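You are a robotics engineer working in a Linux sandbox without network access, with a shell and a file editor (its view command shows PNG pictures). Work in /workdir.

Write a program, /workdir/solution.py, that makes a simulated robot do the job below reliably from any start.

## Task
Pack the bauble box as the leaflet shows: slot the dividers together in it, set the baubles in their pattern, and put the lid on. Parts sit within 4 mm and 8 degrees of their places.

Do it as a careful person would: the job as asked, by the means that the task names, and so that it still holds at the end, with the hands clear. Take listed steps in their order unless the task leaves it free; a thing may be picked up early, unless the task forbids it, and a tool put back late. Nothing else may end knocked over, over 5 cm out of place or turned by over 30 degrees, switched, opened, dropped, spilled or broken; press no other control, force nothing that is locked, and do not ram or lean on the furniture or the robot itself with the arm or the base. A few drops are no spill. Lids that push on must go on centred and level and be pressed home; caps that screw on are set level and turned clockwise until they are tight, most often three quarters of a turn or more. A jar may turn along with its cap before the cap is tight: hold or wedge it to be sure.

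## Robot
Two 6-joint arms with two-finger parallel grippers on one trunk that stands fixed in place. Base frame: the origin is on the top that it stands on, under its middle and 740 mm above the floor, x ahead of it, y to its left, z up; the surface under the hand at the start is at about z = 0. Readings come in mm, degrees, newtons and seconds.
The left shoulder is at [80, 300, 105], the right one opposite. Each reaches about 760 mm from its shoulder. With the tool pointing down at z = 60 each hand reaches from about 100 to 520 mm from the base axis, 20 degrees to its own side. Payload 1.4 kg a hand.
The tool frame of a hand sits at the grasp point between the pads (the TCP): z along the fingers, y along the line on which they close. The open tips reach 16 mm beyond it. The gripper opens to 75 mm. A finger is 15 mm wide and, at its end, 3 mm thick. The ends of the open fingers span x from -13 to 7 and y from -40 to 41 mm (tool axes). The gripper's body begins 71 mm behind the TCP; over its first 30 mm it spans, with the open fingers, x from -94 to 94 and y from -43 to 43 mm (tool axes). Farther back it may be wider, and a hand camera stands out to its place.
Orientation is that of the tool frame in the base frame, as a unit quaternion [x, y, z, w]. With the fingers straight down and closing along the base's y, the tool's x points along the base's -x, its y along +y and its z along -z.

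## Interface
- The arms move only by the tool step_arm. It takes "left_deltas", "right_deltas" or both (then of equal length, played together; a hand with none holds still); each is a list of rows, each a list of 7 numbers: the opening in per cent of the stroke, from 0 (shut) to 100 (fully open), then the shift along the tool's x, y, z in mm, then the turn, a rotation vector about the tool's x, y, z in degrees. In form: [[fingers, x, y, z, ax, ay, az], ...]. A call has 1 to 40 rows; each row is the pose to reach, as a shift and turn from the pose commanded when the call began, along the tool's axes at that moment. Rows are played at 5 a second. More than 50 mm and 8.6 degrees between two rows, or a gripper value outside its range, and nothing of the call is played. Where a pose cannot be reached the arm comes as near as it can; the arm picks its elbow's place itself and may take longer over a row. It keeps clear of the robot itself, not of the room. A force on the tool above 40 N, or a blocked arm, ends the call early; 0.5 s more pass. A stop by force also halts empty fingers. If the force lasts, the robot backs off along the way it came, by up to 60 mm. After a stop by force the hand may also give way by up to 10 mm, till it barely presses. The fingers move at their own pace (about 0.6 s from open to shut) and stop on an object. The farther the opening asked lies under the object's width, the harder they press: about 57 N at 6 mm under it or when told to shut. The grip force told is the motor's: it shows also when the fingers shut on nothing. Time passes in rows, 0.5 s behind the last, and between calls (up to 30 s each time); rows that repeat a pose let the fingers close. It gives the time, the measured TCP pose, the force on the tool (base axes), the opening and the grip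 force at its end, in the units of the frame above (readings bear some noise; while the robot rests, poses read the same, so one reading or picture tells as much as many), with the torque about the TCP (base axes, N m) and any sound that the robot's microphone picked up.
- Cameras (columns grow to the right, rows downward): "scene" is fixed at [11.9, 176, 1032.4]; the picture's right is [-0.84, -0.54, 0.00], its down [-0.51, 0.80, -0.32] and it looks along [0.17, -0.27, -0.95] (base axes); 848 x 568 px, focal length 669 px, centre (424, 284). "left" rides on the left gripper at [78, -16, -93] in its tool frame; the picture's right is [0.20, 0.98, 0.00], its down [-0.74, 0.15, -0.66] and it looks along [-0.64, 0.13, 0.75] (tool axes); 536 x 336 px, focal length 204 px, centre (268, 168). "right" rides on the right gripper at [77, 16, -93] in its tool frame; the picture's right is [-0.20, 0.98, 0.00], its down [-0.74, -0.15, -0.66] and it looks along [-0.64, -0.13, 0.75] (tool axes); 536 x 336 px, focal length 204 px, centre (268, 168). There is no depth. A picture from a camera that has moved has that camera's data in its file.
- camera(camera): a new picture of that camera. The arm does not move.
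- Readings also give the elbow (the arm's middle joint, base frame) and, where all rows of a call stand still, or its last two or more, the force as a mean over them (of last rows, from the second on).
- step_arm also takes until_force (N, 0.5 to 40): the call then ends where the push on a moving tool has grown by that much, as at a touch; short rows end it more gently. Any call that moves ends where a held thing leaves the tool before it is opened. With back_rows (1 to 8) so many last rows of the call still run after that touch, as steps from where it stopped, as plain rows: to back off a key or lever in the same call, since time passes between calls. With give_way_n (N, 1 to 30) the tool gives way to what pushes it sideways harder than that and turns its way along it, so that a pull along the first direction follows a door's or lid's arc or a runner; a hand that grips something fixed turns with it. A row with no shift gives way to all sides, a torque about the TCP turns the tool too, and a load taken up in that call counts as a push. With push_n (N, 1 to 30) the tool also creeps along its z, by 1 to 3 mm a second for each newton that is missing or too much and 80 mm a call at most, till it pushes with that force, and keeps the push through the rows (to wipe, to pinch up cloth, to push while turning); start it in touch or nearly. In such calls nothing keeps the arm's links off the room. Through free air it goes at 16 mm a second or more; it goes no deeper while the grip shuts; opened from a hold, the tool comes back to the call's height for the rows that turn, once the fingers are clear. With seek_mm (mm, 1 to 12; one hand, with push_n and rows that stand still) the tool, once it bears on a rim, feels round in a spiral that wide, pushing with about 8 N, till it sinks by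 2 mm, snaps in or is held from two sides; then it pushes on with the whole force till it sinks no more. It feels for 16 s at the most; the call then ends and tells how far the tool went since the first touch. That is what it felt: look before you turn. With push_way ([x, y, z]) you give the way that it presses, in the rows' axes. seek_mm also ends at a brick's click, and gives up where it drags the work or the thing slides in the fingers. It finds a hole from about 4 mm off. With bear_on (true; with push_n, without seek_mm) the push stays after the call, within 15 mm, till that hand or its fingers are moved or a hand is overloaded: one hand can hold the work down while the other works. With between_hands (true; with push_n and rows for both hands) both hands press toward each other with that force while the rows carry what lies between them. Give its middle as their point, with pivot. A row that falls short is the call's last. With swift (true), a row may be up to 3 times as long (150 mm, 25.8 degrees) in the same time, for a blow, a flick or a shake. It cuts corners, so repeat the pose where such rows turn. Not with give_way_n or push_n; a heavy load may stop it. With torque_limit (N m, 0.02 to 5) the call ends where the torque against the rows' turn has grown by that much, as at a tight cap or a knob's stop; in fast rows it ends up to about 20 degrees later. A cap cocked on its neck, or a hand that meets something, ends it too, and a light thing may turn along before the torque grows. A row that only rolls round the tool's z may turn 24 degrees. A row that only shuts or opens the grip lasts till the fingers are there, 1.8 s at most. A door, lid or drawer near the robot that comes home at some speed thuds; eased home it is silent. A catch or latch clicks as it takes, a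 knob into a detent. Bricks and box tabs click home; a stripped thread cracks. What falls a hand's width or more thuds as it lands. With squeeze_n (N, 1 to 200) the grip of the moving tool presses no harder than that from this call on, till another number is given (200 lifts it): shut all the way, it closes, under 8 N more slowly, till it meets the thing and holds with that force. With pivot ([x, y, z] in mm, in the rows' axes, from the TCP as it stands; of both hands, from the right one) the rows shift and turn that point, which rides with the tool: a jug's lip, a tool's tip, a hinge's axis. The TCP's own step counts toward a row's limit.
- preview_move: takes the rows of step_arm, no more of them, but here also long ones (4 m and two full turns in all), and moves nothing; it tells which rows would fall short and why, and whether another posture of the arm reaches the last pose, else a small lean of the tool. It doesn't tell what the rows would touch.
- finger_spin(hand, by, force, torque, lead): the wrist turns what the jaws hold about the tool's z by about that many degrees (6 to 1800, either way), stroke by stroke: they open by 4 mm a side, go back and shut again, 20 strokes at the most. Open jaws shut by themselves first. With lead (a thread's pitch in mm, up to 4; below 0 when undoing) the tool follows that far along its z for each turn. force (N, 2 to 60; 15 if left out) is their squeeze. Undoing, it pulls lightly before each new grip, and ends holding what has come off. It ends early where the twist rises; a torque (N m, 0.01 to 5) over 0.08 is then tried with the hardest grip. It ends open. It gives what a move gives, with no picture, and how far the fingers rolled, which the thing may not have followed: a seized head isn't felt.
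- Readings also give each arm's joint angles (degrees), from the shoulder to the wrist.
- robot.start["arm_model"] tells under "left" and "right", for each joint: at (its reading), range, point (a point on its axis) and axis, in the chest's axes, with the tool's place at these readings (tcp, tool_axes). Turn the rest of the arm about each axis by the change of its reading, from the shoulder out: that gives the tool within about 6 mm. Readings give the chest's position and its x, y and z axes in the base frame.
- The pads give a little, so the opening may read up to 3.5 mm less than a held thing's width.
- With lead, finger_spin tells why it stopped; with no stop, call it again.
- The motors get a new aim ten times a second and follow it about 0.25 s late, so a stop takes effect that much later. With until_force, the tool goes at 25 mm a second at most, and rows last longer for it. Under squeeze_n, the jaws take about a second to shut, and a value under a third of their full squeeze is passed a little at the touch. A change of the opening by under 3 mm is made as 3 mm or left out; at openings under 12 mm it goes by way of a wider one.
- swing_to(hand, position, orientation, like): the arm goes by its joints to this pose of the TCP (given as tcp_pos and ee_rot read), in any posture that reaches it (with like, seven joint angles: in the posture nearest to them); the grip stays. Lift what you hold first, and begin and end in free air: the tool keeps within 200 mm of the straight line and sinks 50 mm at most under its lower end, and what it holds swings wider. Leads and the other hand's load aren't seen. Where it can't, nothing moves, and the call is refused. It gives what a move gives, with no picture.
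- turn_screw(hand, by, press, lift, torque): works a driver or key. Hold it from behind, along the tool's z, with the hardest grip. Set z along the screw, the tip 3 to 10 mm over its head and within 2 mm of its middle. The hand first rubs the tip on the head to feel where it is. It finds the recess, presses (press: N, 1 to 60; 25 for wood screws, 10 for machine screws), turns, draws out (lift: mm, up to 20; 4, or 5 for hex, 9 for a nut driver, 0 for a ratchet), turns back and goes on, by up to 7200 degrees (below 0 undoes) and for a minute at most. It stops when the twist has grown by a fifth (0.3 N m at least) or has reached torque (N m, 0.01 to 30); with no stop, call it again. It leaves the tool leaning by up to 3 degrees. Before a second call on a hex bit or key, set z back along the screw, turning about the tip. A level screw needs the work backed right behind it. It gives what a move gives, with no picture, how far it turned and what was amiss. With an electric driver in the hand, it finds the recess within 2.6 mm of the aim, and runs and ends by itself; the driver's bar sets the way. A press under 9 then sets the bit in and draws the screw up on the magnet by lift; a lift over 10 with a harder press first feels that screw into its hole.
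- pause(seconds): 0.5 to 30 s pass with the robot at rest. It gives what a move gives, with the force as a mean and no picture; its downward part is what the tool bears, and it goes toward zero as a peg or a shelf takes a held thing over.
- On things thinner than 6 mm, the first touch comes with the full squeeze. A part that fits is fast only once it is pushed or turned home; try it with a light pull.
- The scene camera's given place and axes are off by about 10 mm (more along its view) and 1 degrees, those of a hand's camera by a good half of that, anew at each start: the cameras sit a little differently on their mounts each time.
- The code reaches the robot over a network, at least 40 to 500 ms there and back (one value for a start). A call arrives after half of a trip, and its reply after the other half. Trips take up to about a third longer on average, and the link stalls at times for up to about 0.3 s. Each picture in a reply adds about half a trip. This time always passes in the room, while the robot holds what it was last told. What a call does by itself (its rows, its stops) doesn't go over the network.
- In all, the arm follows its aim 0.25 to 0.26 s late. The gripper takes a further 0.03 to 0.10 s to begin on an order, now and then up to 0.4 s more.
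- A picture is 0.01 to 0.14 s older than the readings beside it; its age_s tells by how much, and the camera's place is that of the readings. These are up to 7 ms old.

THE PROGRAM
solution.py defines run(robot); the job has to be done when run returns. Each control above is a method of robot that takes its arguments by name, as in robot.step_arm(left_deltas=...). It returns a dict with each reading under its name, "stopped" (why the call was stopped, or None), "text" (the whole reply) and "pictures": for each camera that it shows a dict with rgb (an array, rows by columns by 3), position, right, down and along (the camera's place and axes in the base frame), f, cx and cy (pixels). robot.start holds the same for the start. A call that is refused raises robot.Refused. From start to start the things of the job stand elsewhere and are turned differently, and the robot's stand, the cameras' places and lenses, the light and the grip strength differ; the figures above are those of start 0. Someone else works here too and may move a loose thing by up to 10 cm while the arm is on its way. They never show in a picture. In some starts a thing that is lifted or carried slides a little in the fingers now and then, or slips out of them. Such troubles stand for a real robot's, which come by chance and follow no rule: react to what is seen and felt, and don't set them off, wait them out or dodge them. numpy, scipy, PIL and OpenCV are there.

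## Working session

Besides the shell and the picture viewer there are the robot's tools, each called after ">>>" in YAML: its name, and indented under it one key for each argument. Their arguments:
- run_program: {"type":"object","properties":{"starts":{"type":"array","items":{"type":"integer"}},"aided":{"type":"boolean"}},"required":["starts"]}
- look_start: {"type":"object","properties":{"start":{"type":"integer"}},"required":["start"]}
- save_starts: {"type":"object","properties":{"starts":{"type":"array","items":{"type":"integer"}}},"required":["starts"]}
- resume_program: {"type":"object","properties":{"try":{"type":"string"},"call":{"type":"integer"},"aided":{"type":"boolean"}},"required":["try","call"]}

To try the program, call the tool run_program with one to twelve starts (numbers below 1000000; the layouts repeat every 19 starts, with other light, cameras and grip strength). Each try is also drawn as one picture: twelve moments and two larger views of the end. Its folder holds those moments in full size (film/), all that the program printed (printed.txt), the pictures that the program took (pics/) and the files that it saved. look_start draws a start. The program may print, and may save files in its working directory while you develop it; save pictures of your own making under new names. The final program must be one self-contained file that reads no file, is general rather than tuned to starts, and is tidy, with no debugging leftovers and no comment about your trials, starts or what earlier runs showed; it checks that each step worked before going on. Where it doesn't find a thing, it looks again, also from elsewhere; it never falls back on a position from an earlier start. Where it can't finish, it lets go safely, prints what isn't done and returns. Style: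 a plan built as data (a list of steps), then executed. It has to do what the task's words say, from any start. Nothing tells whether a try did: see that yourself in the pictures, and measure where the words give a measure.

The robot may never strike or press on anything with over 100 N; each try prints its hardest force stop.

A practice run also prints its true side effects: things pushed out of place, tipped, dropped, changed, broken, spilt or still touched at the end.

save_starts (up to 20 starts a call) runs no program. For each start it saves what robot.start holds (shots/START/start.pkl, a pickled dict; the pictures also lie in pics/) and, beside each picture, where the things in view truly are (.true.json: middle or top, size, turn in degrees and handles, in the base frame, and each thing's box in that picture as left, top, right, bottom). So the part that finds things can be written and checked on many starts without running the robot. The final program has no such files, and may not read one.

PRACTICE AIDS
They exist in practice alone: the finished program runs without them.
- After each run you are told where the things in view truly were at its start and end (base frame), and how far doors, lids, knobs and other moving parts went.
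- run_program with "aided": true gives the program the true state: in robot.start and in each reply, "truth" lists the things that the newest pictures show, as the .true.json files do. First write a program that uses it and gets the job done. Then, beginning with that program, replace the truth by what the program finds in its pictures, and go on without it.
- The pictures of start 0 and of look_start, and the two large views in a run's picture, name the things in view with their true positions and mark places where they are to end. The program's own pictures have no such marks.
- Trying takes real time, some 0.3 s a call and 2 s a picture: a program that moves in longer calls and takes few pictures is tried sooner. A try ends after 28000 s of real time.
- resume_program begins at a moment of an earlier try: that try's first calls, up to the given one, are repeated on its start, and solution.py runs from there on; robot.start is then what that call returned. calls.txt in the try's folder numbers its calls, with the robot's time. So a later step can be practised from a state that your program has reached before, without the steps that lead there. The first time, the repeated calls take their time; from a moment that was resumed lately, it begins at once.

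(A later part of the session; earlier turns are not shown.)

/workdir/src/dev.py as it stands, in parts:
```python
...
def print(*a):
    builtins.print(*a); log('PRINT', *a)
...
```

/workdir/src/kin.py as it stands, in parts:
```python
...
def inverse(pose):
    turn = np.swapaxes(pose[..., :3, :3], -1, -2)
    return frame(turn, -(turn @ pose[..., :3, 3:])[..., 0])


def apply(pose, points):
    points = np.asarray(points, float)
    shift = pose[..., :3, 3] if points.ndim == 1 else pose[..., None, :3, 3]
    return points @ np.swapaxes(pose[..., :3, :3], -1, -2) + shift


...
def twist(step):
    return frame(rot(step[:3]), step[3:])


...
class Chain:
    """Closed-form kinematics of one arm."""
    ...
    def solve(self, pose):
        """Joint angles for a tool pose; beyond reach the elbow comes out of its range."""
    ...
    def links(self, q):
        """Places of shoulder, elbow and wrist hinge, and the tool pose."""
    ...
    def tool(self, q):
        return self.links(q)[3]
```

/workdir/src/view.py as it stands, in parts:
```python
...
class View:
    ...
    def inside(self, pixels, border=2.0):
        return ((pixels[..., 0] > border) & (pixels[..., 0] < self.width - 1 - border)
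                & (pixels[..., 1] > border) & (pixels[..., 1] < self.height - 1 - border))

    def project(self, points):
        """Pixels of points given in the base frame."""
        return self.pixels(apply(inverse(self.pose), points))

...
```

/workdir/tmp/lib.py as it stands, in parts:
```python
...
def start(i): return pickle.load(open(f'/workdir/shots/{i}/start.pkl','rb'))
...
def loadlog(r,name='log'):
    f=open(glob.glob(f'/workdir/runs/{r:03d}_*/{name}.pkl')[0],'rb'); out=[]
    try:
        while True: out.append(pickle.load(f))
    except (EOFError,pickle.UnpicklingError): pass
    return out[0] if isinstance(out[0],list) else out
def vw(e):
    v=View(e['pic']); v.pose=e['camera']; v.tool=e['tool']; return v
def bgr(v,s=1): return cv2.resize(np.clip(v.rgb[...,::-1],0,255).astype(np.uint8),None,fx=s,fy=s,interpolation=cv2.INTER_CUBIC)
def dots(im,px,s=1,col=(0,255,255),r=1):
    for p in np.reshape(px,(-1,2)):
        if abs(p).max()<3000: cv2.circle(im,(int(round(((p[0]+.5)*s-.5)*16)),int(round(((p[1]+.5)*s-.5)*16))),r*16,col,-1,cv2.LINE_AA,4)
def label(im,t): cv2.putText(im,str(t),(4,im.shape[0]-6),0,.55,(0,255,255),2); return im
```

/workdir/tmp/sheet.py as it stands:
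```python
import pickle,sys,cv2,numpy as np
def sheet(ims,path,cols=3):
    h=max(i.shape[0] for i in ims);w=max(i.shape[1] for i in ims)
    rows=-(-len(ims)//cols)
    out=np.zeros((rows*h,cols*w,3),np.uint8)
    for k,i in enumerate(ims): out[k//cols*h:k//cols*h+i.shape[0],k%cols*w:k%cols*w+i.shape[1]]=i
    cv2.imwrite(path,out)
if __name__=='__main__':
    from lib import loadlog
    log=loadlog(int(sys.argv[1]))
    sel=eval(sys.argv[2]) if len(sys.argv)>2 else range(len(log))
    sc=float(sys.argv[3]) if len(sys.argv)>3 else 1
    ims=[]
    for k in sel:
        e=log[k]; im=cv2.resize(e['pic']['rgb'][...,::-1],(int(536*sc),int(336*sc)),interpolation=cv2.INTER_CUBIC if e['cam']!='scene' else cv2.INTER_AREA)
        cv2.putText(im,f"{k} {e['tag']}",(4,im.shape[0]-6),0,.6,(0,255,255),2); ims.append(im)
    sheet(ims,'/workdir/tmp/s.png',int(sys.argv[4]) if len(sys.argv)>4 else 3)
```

View /workdir/tmp/s.png

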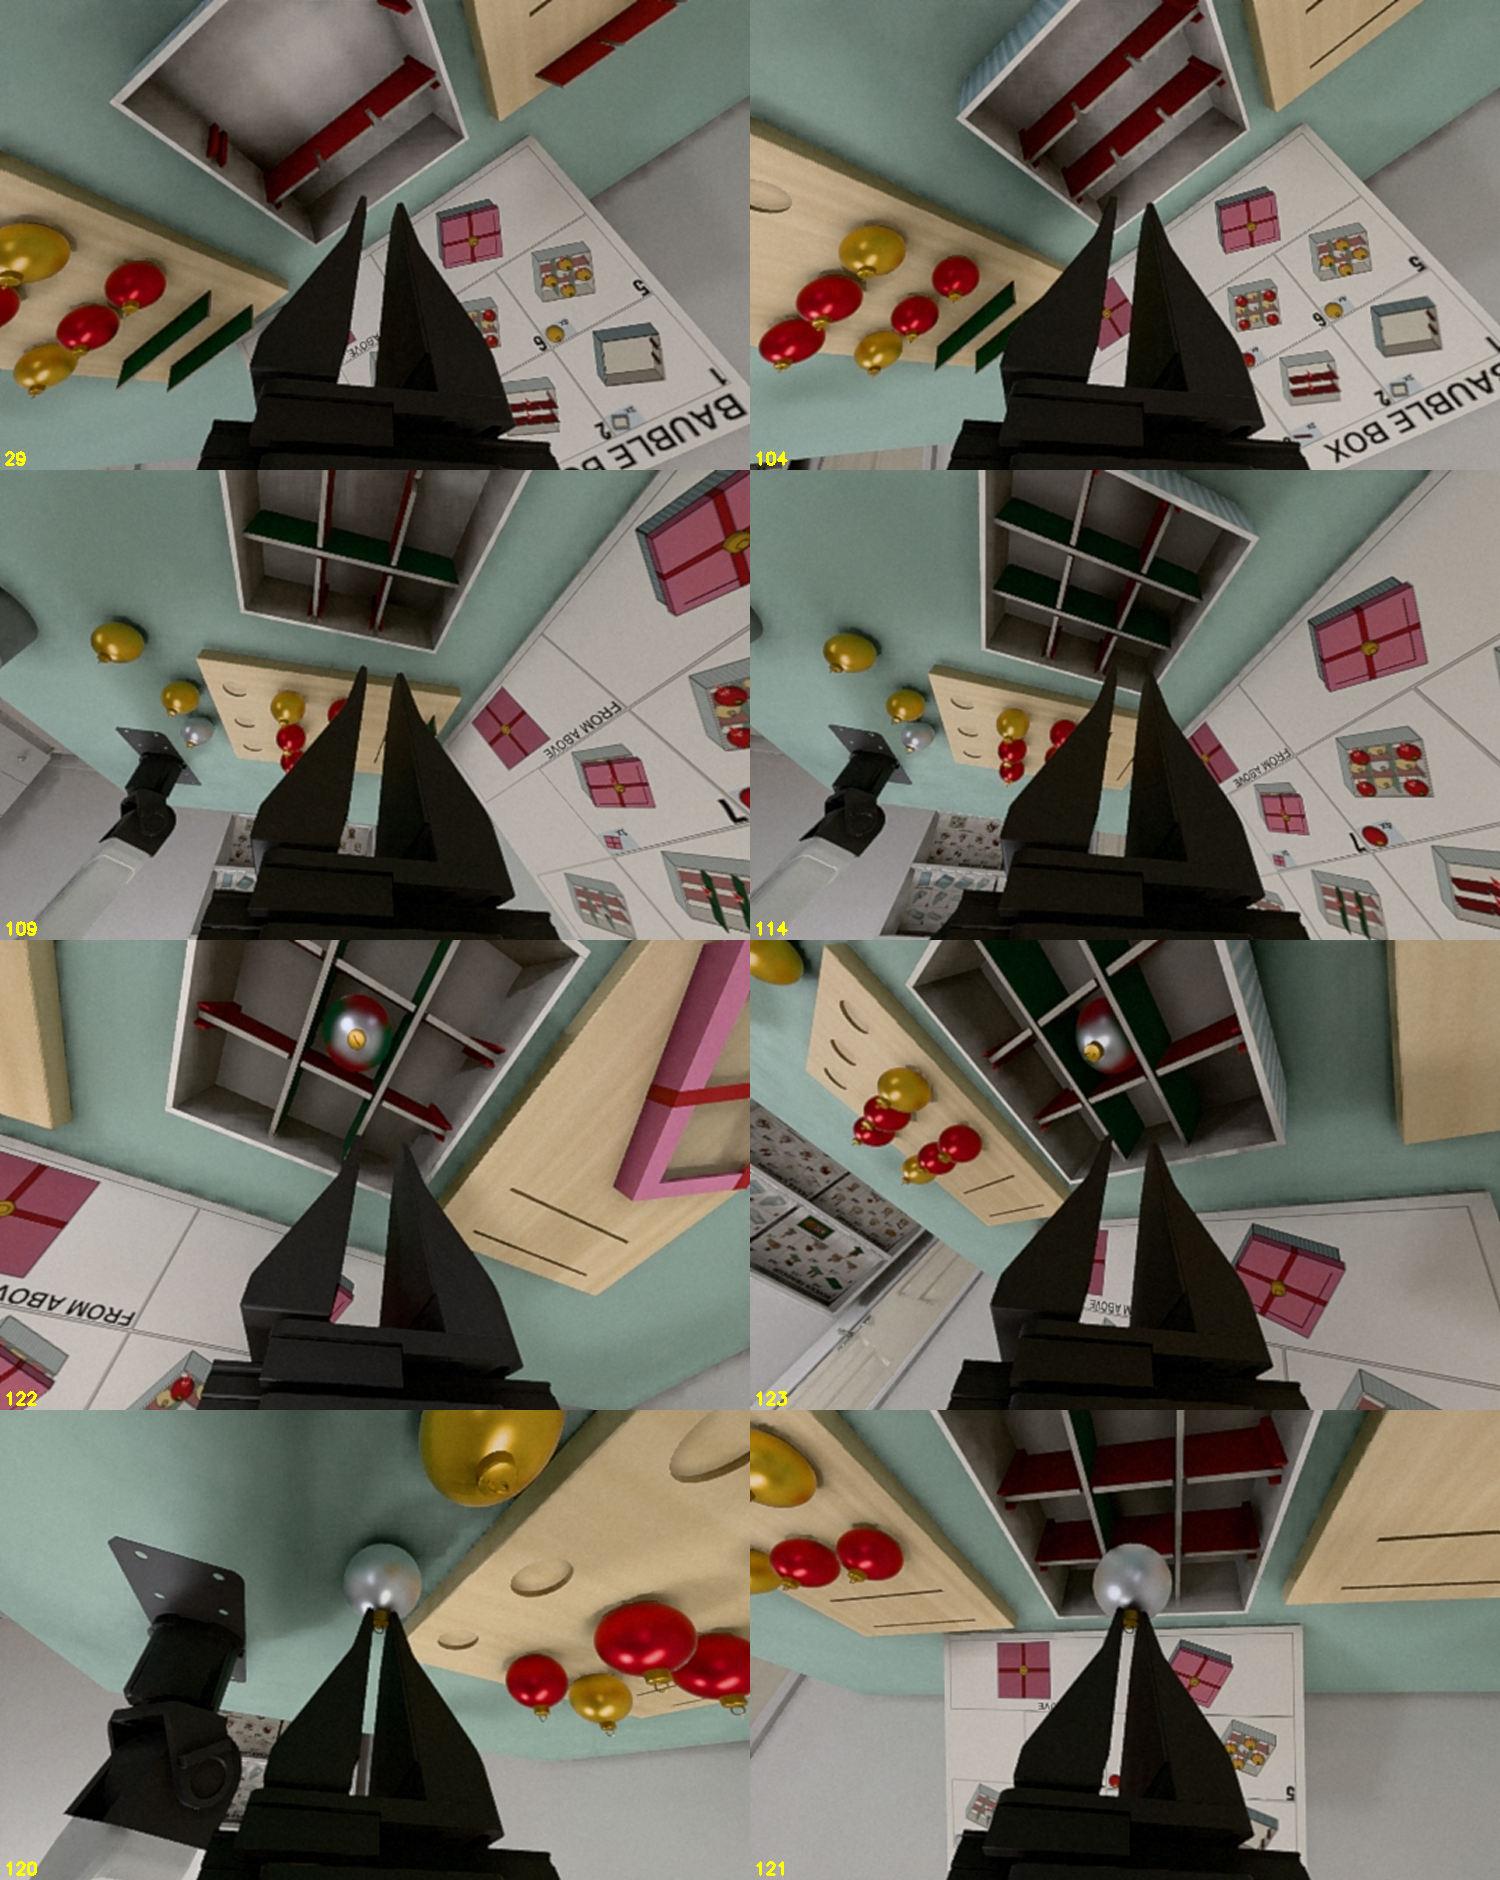

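```bash
cd /workdir && cat > tmp/t32.py <<'E'
from lib import *
L=loadlog(911); 
ims=[label(bgr(vw(e),.7),f"{k} {e['cam'][0]} {e['camera'][:3,3].round()}") for k,e in enumerate(L[:24])]
sheet(ims,'tmp/s.png',4)
E
python3 tmp/t32.py; ls runs/911_start0/film | head -20
```

```text
00_0s.png
01_23s.png
02_48s.png
03_82s.png
04_103s.png
05_144s.png
06_176s.png
07_225s.png
08_266s.png
09_314s.png
10_398s.png
11_442s.png
```

View /workdir/tmp/s.png

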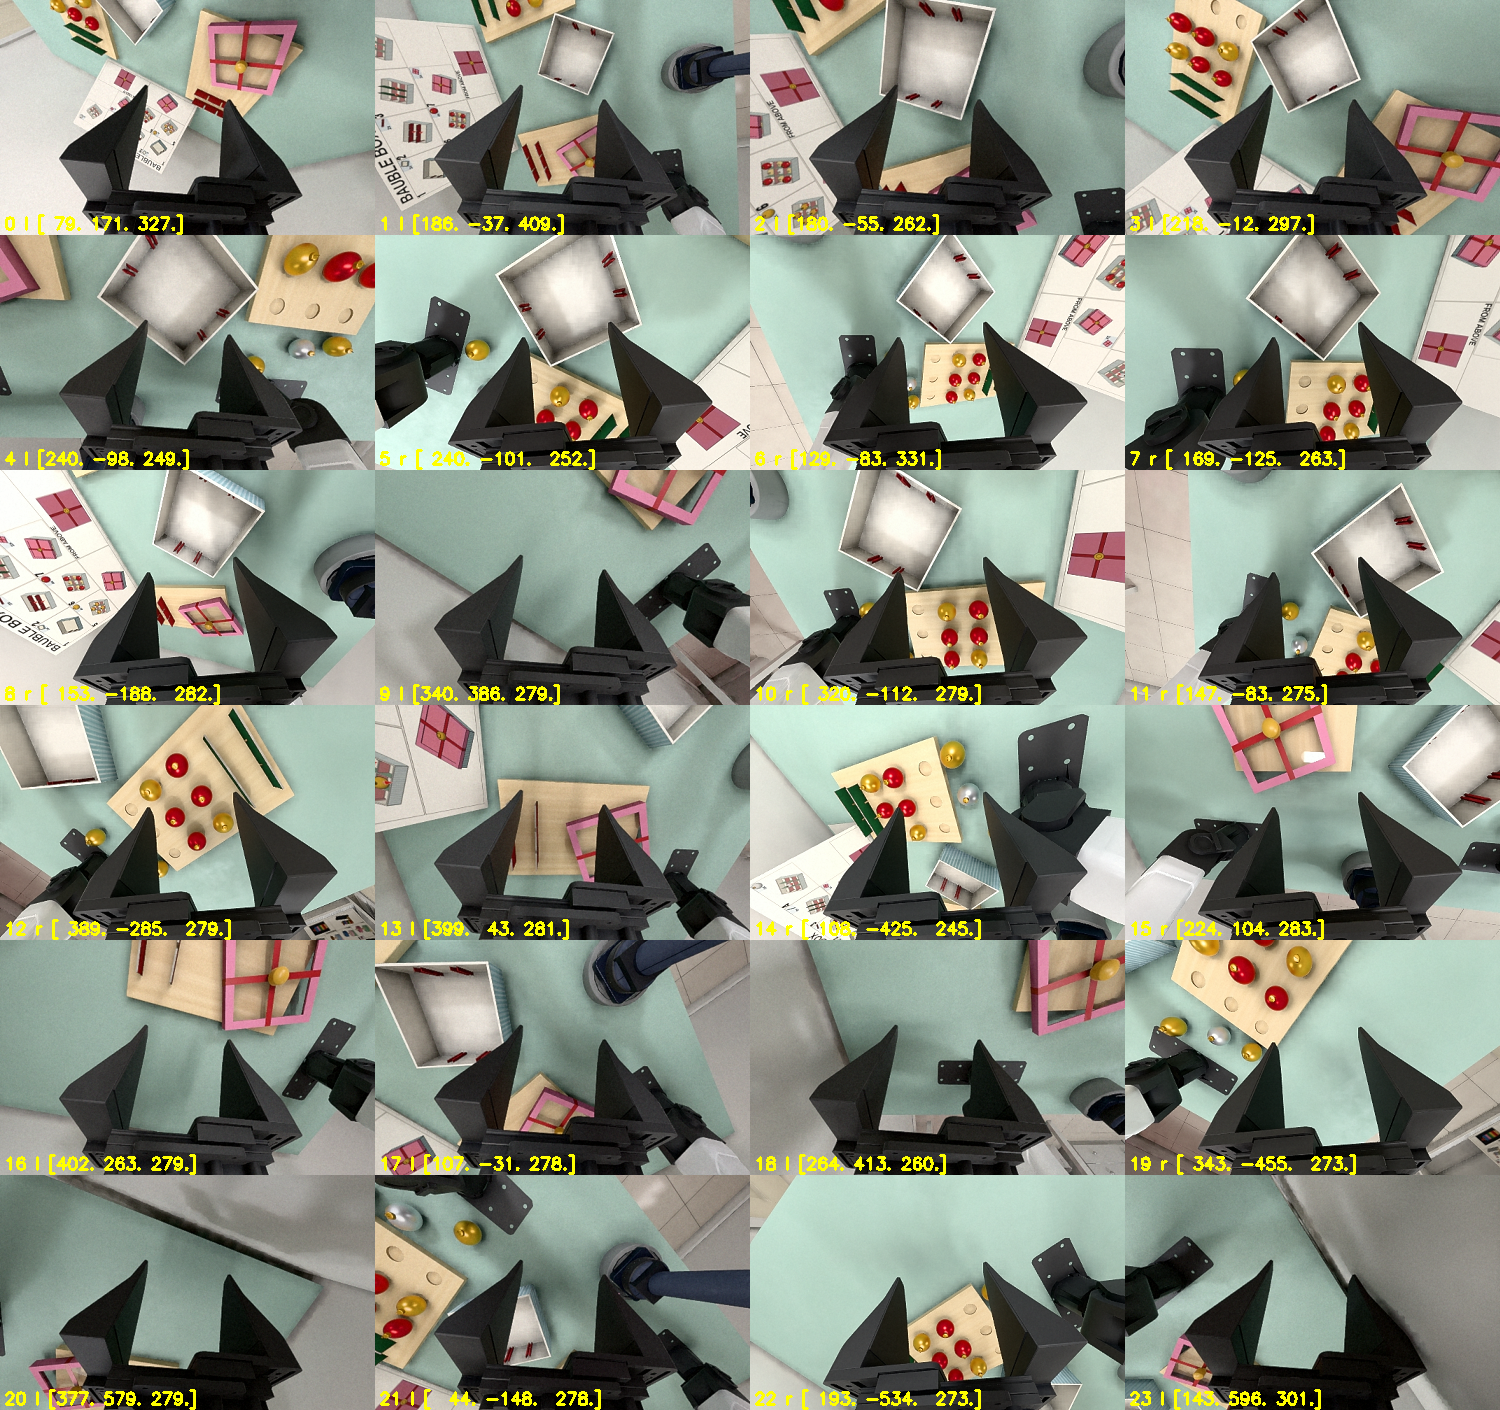

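View /workdir/runs/911_start0/film.png

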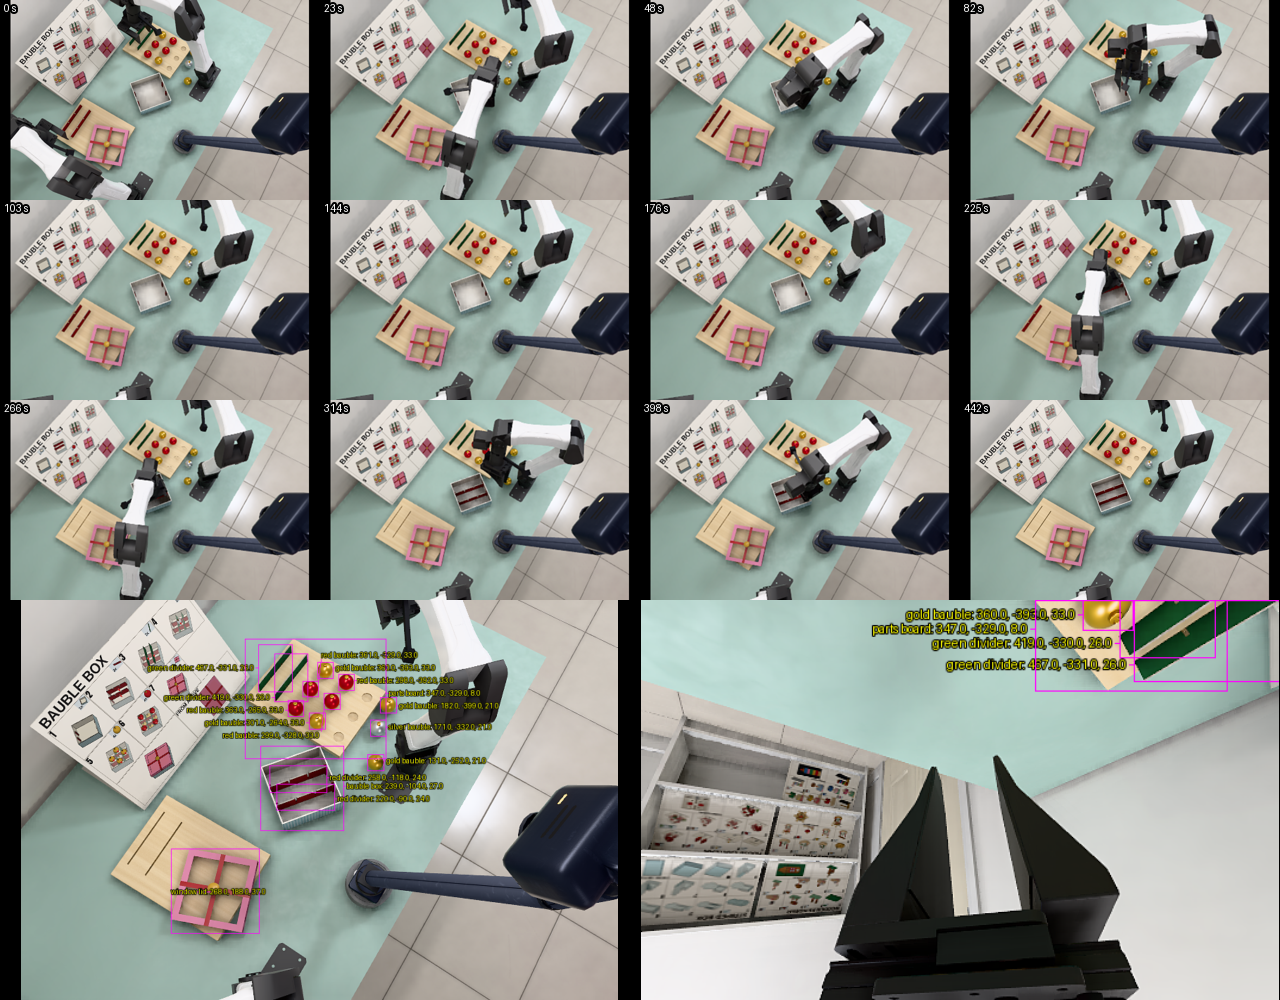

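```bash
cd /workdir && cat > tmp/t33.py <<'E'
from lib import *
L=loadlog(911); ims=[]
for k in (0,9,16,18,20,23):
    v=vw(L[k]); im=bgr(v,1.4)
    for x in range(-100,801,100):
        for y in range(300,1001,100):
            p=np.array([x,y,0.]); c=apply(inverse(v.pose),p)
            if c[2]>20 and v.inside(v.project(p)):
                px=v.project(p); dots(im,px,1.4,(0,0,255),2); cv2.putText(im,f'{x//100},{y//100}',(int(px[0]*1.4)+3,int(px[1]*1.4)),0,.4,(255,0,0),1)
    ims.append(label(im,k))
sheet(ims,'tmp/s.png',2)
M=loadlog(911,'moves')
m=[m for m in M if m[0]==36][0]; c=Chain('left'); T=c.tool(np.delete([m for m in M if m[0]==35][0][4]['left_joint angles'],2))
for r in m[3]['left_deltas']:
    P=T@twist(np.r_[r[4:],r[1:4]]); q=c.solve(P); print(q,P[:3,3],c.links(q)[2])
E
python3 tmp/t33.py
```

```text
[-40.29 -14.57  99.57  72.61  90.79   1.42] [244.8  458.22 202.68] [206.79 424.44 441.62]
[-41.48 -13.24  98.85  73.62  89.67   4.63] [245.36 457.86 200.36] [209.26 431.96 440.57]
[-43.21 -11.78  98.59  74.4   88.37  10.08] [246.12 457.8  195.83] [211.14 441.99 437.  ]
[-44.93 -10.34  98.33  75.17  87.08  15.49] [247.12 458.15 191.75] [212.48 452.12 433.25]
[-46.64  -8.9   98.08  75.93  85.8   20.86] [248.33 458.97 188.08] [213.28 462.34 429.34]
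[-48.34  -7.47  97.83  76.69  84.53  26.2 ] [249.69 460.31 184.76] [213.55 472.61 425.25]
[-50.04  -6.06  97.58  77.44  83.27  31.5 ] [251.14 462.2  181.74] [213.28 482.91 421.01]
[-51.72  -4.65  97.33  78.19  82.02  36.77] [252.63 464.69 178.96] [212.49 493.21 416.6 ]
[-53.39  -3.25  97.09  78.94  80.77  42.02] [254.07 467.78 176.36] [211.17 503.5  412.04]
[-55.06  -1.86  96.85  79.69  79.53  47.23] [255.4  471.48 173.89] [209.32 513.73 407.32]
[-56.72  -0.47  96.61  80.44  78.3   52.42] [256.54 475.77 171.49] [206.97 523.91 402.46]
[-58.37   0.91  96.37  81.19  77.08  57.59] [257.43 480.61 169.12] [204.1  534.   397.45]
[-60.02   2.28  96.13  81.95  75.86  62.73] [257.98 485.99 166.72] [200.73 543.97 392.29]
[-61.66   3.65  95.9   82.72  74.64  67.86] [258.16 491.88 164.26] [196.87 553.81 386.99]
[-63.3    5.01  95.66  83.48  73.43  72.96] [257.93 498.26 161.67] [192.52 563.5  381.56]
[-64.53   6.03  95.49  84.03  72.53  76.78] [257.44 503.35 159.63] [188.94 570.65 377.39]
[-64.93   6.37  95.43  84.22  72.23  78.05] [257.22 505.1  158.92] [187.69 573.01 375.98]
```

View /workdir/tmp/s.png

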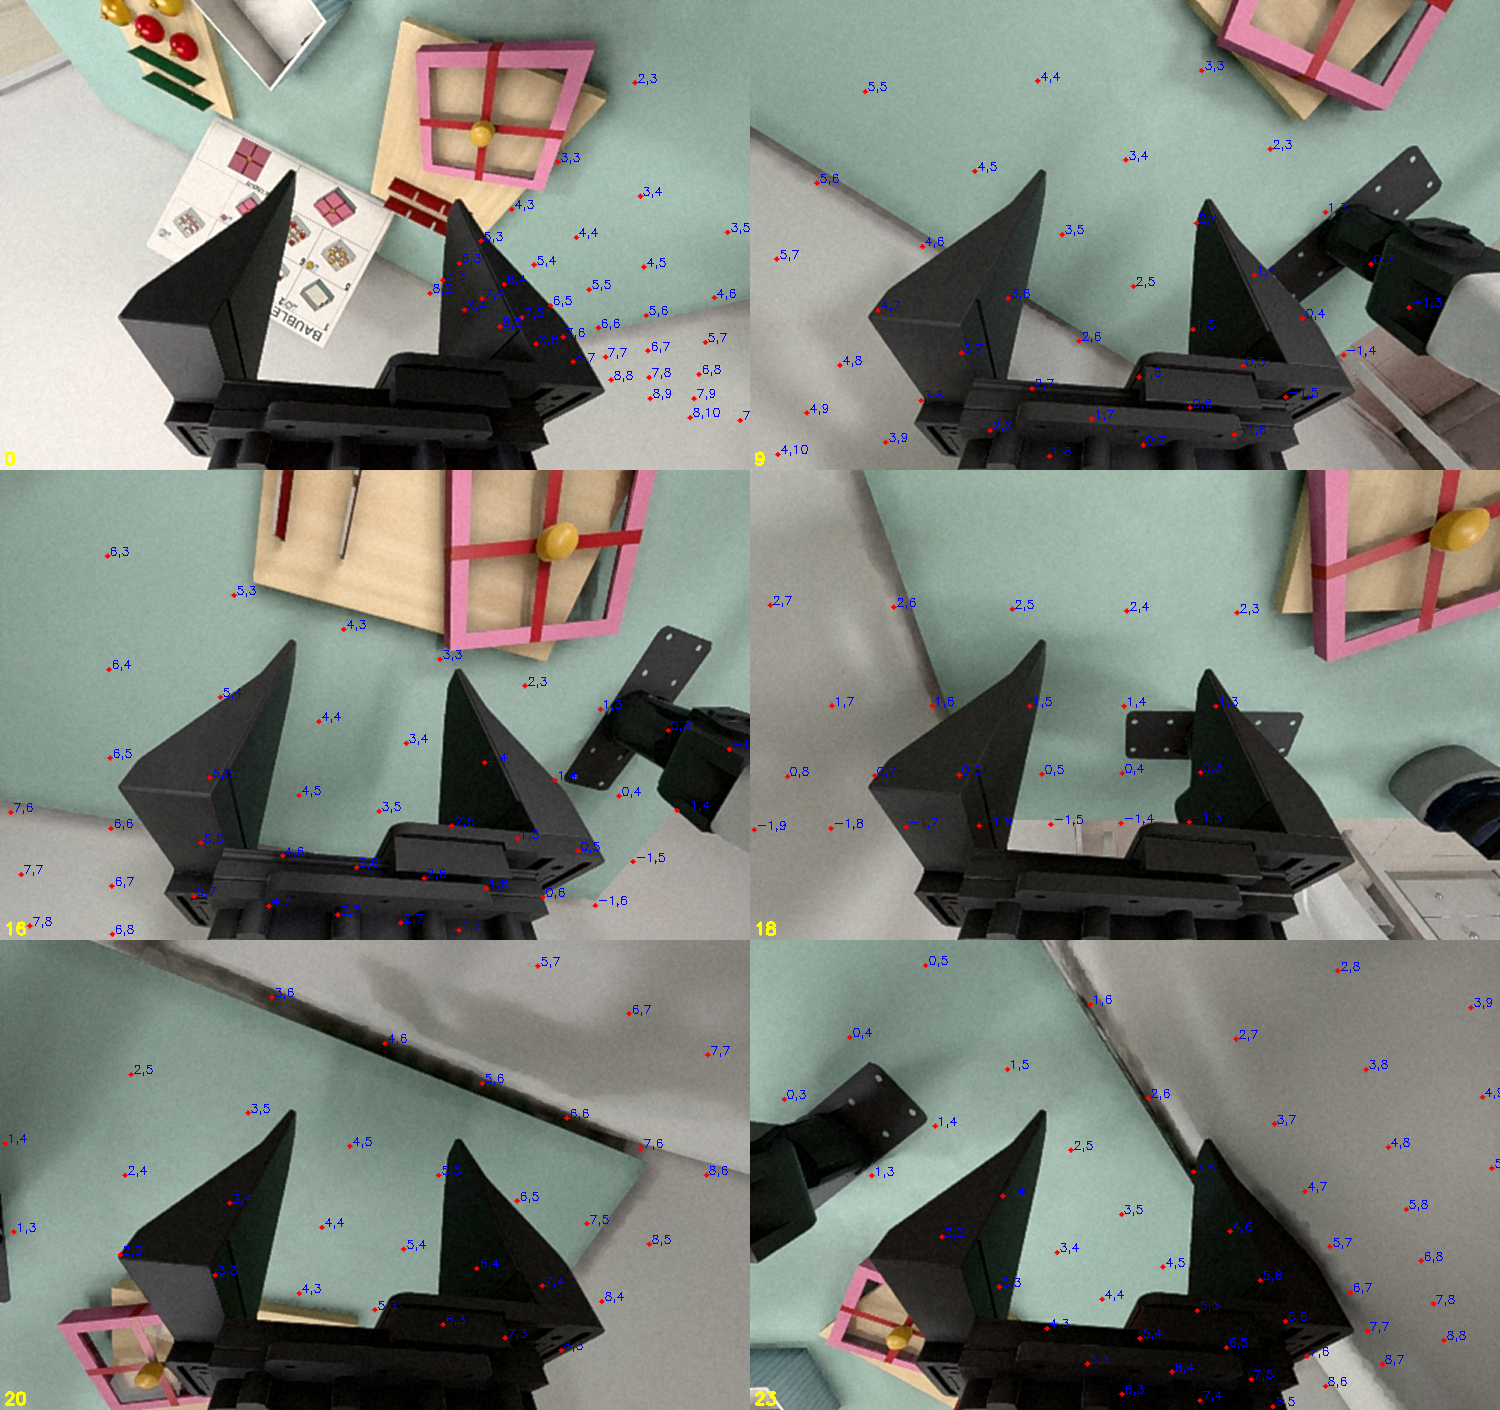

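```bash
cd /workdir && cat > tmp/t34.py <<'E'
from lib import *
ims=[]
for i in range(19):
    p=start(i)['pictures']['scene']; print(i,np.round(p['position']),np.round(p['along'],2),round(p['f']))
    ims.append(label(cv2.resize(p['rgb'][...,::-1],(424,284),interpolation=cv2.INTER_AREA),i))
sheet(ims,'tmp/s.png',4)
E
python3 tmp/t34.py
```

```text
0 [  12.  176. 1032.] [ 0.17 -0.27 -0.95] 669
1 [-168. -351.  856.] [ 0.42  0.45 -0.79] 724
2 [-287.  363. 1382.] [ 0.41 -0.12 -0.91] 780
3 [ -966. -1303.  1480.] [ 0.56  0.58 -0.59] 780
4 [-180. -544. 1221.] [ 0.34  0.47 -0.81] 780
5 [-46. 466. 912.] [ 0.28 -0.49 -0.83] 649
6 [-85.  27. 621.] [ 0.52  0.19 -0.83] 318
7 [-223. -486.  772.] [ 0.52  0.51 -0.68] 780
8 [ -98. -419.  845.] [ 0.35  0.54 -0.77] 777
9 [-267.  185. 1386.] [ 0.38 -0.03 -0.93] 780
10 [ -78. -492.  844.] [ 0.37  0.54 -0.76] 772
11 [-118.  537.  886.] [ 0.34 -0.49 -0.8 ] 599
12 [-397. -500. 1199.] [ 0.52  0.36 -0.78] 780
13 [  53.  186. 1130.] [ 0.24 -0.01 -0.97] 778
14 [-596. -615.  826.] [ 0.66  0.53 -0.52] 780
15 [ -752. -1246.  1529.] [ 0.5   0.57 -0.65] 780
16 [-111. -490.  770.] [ 0.36  0.6  -0.72] 758
17 [-174. -277.  946.] [ 0.36  0.32 -0.88] 574
18 [-235.  462.  925.] [ 0.46 -0.37 -0.81] 780
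```

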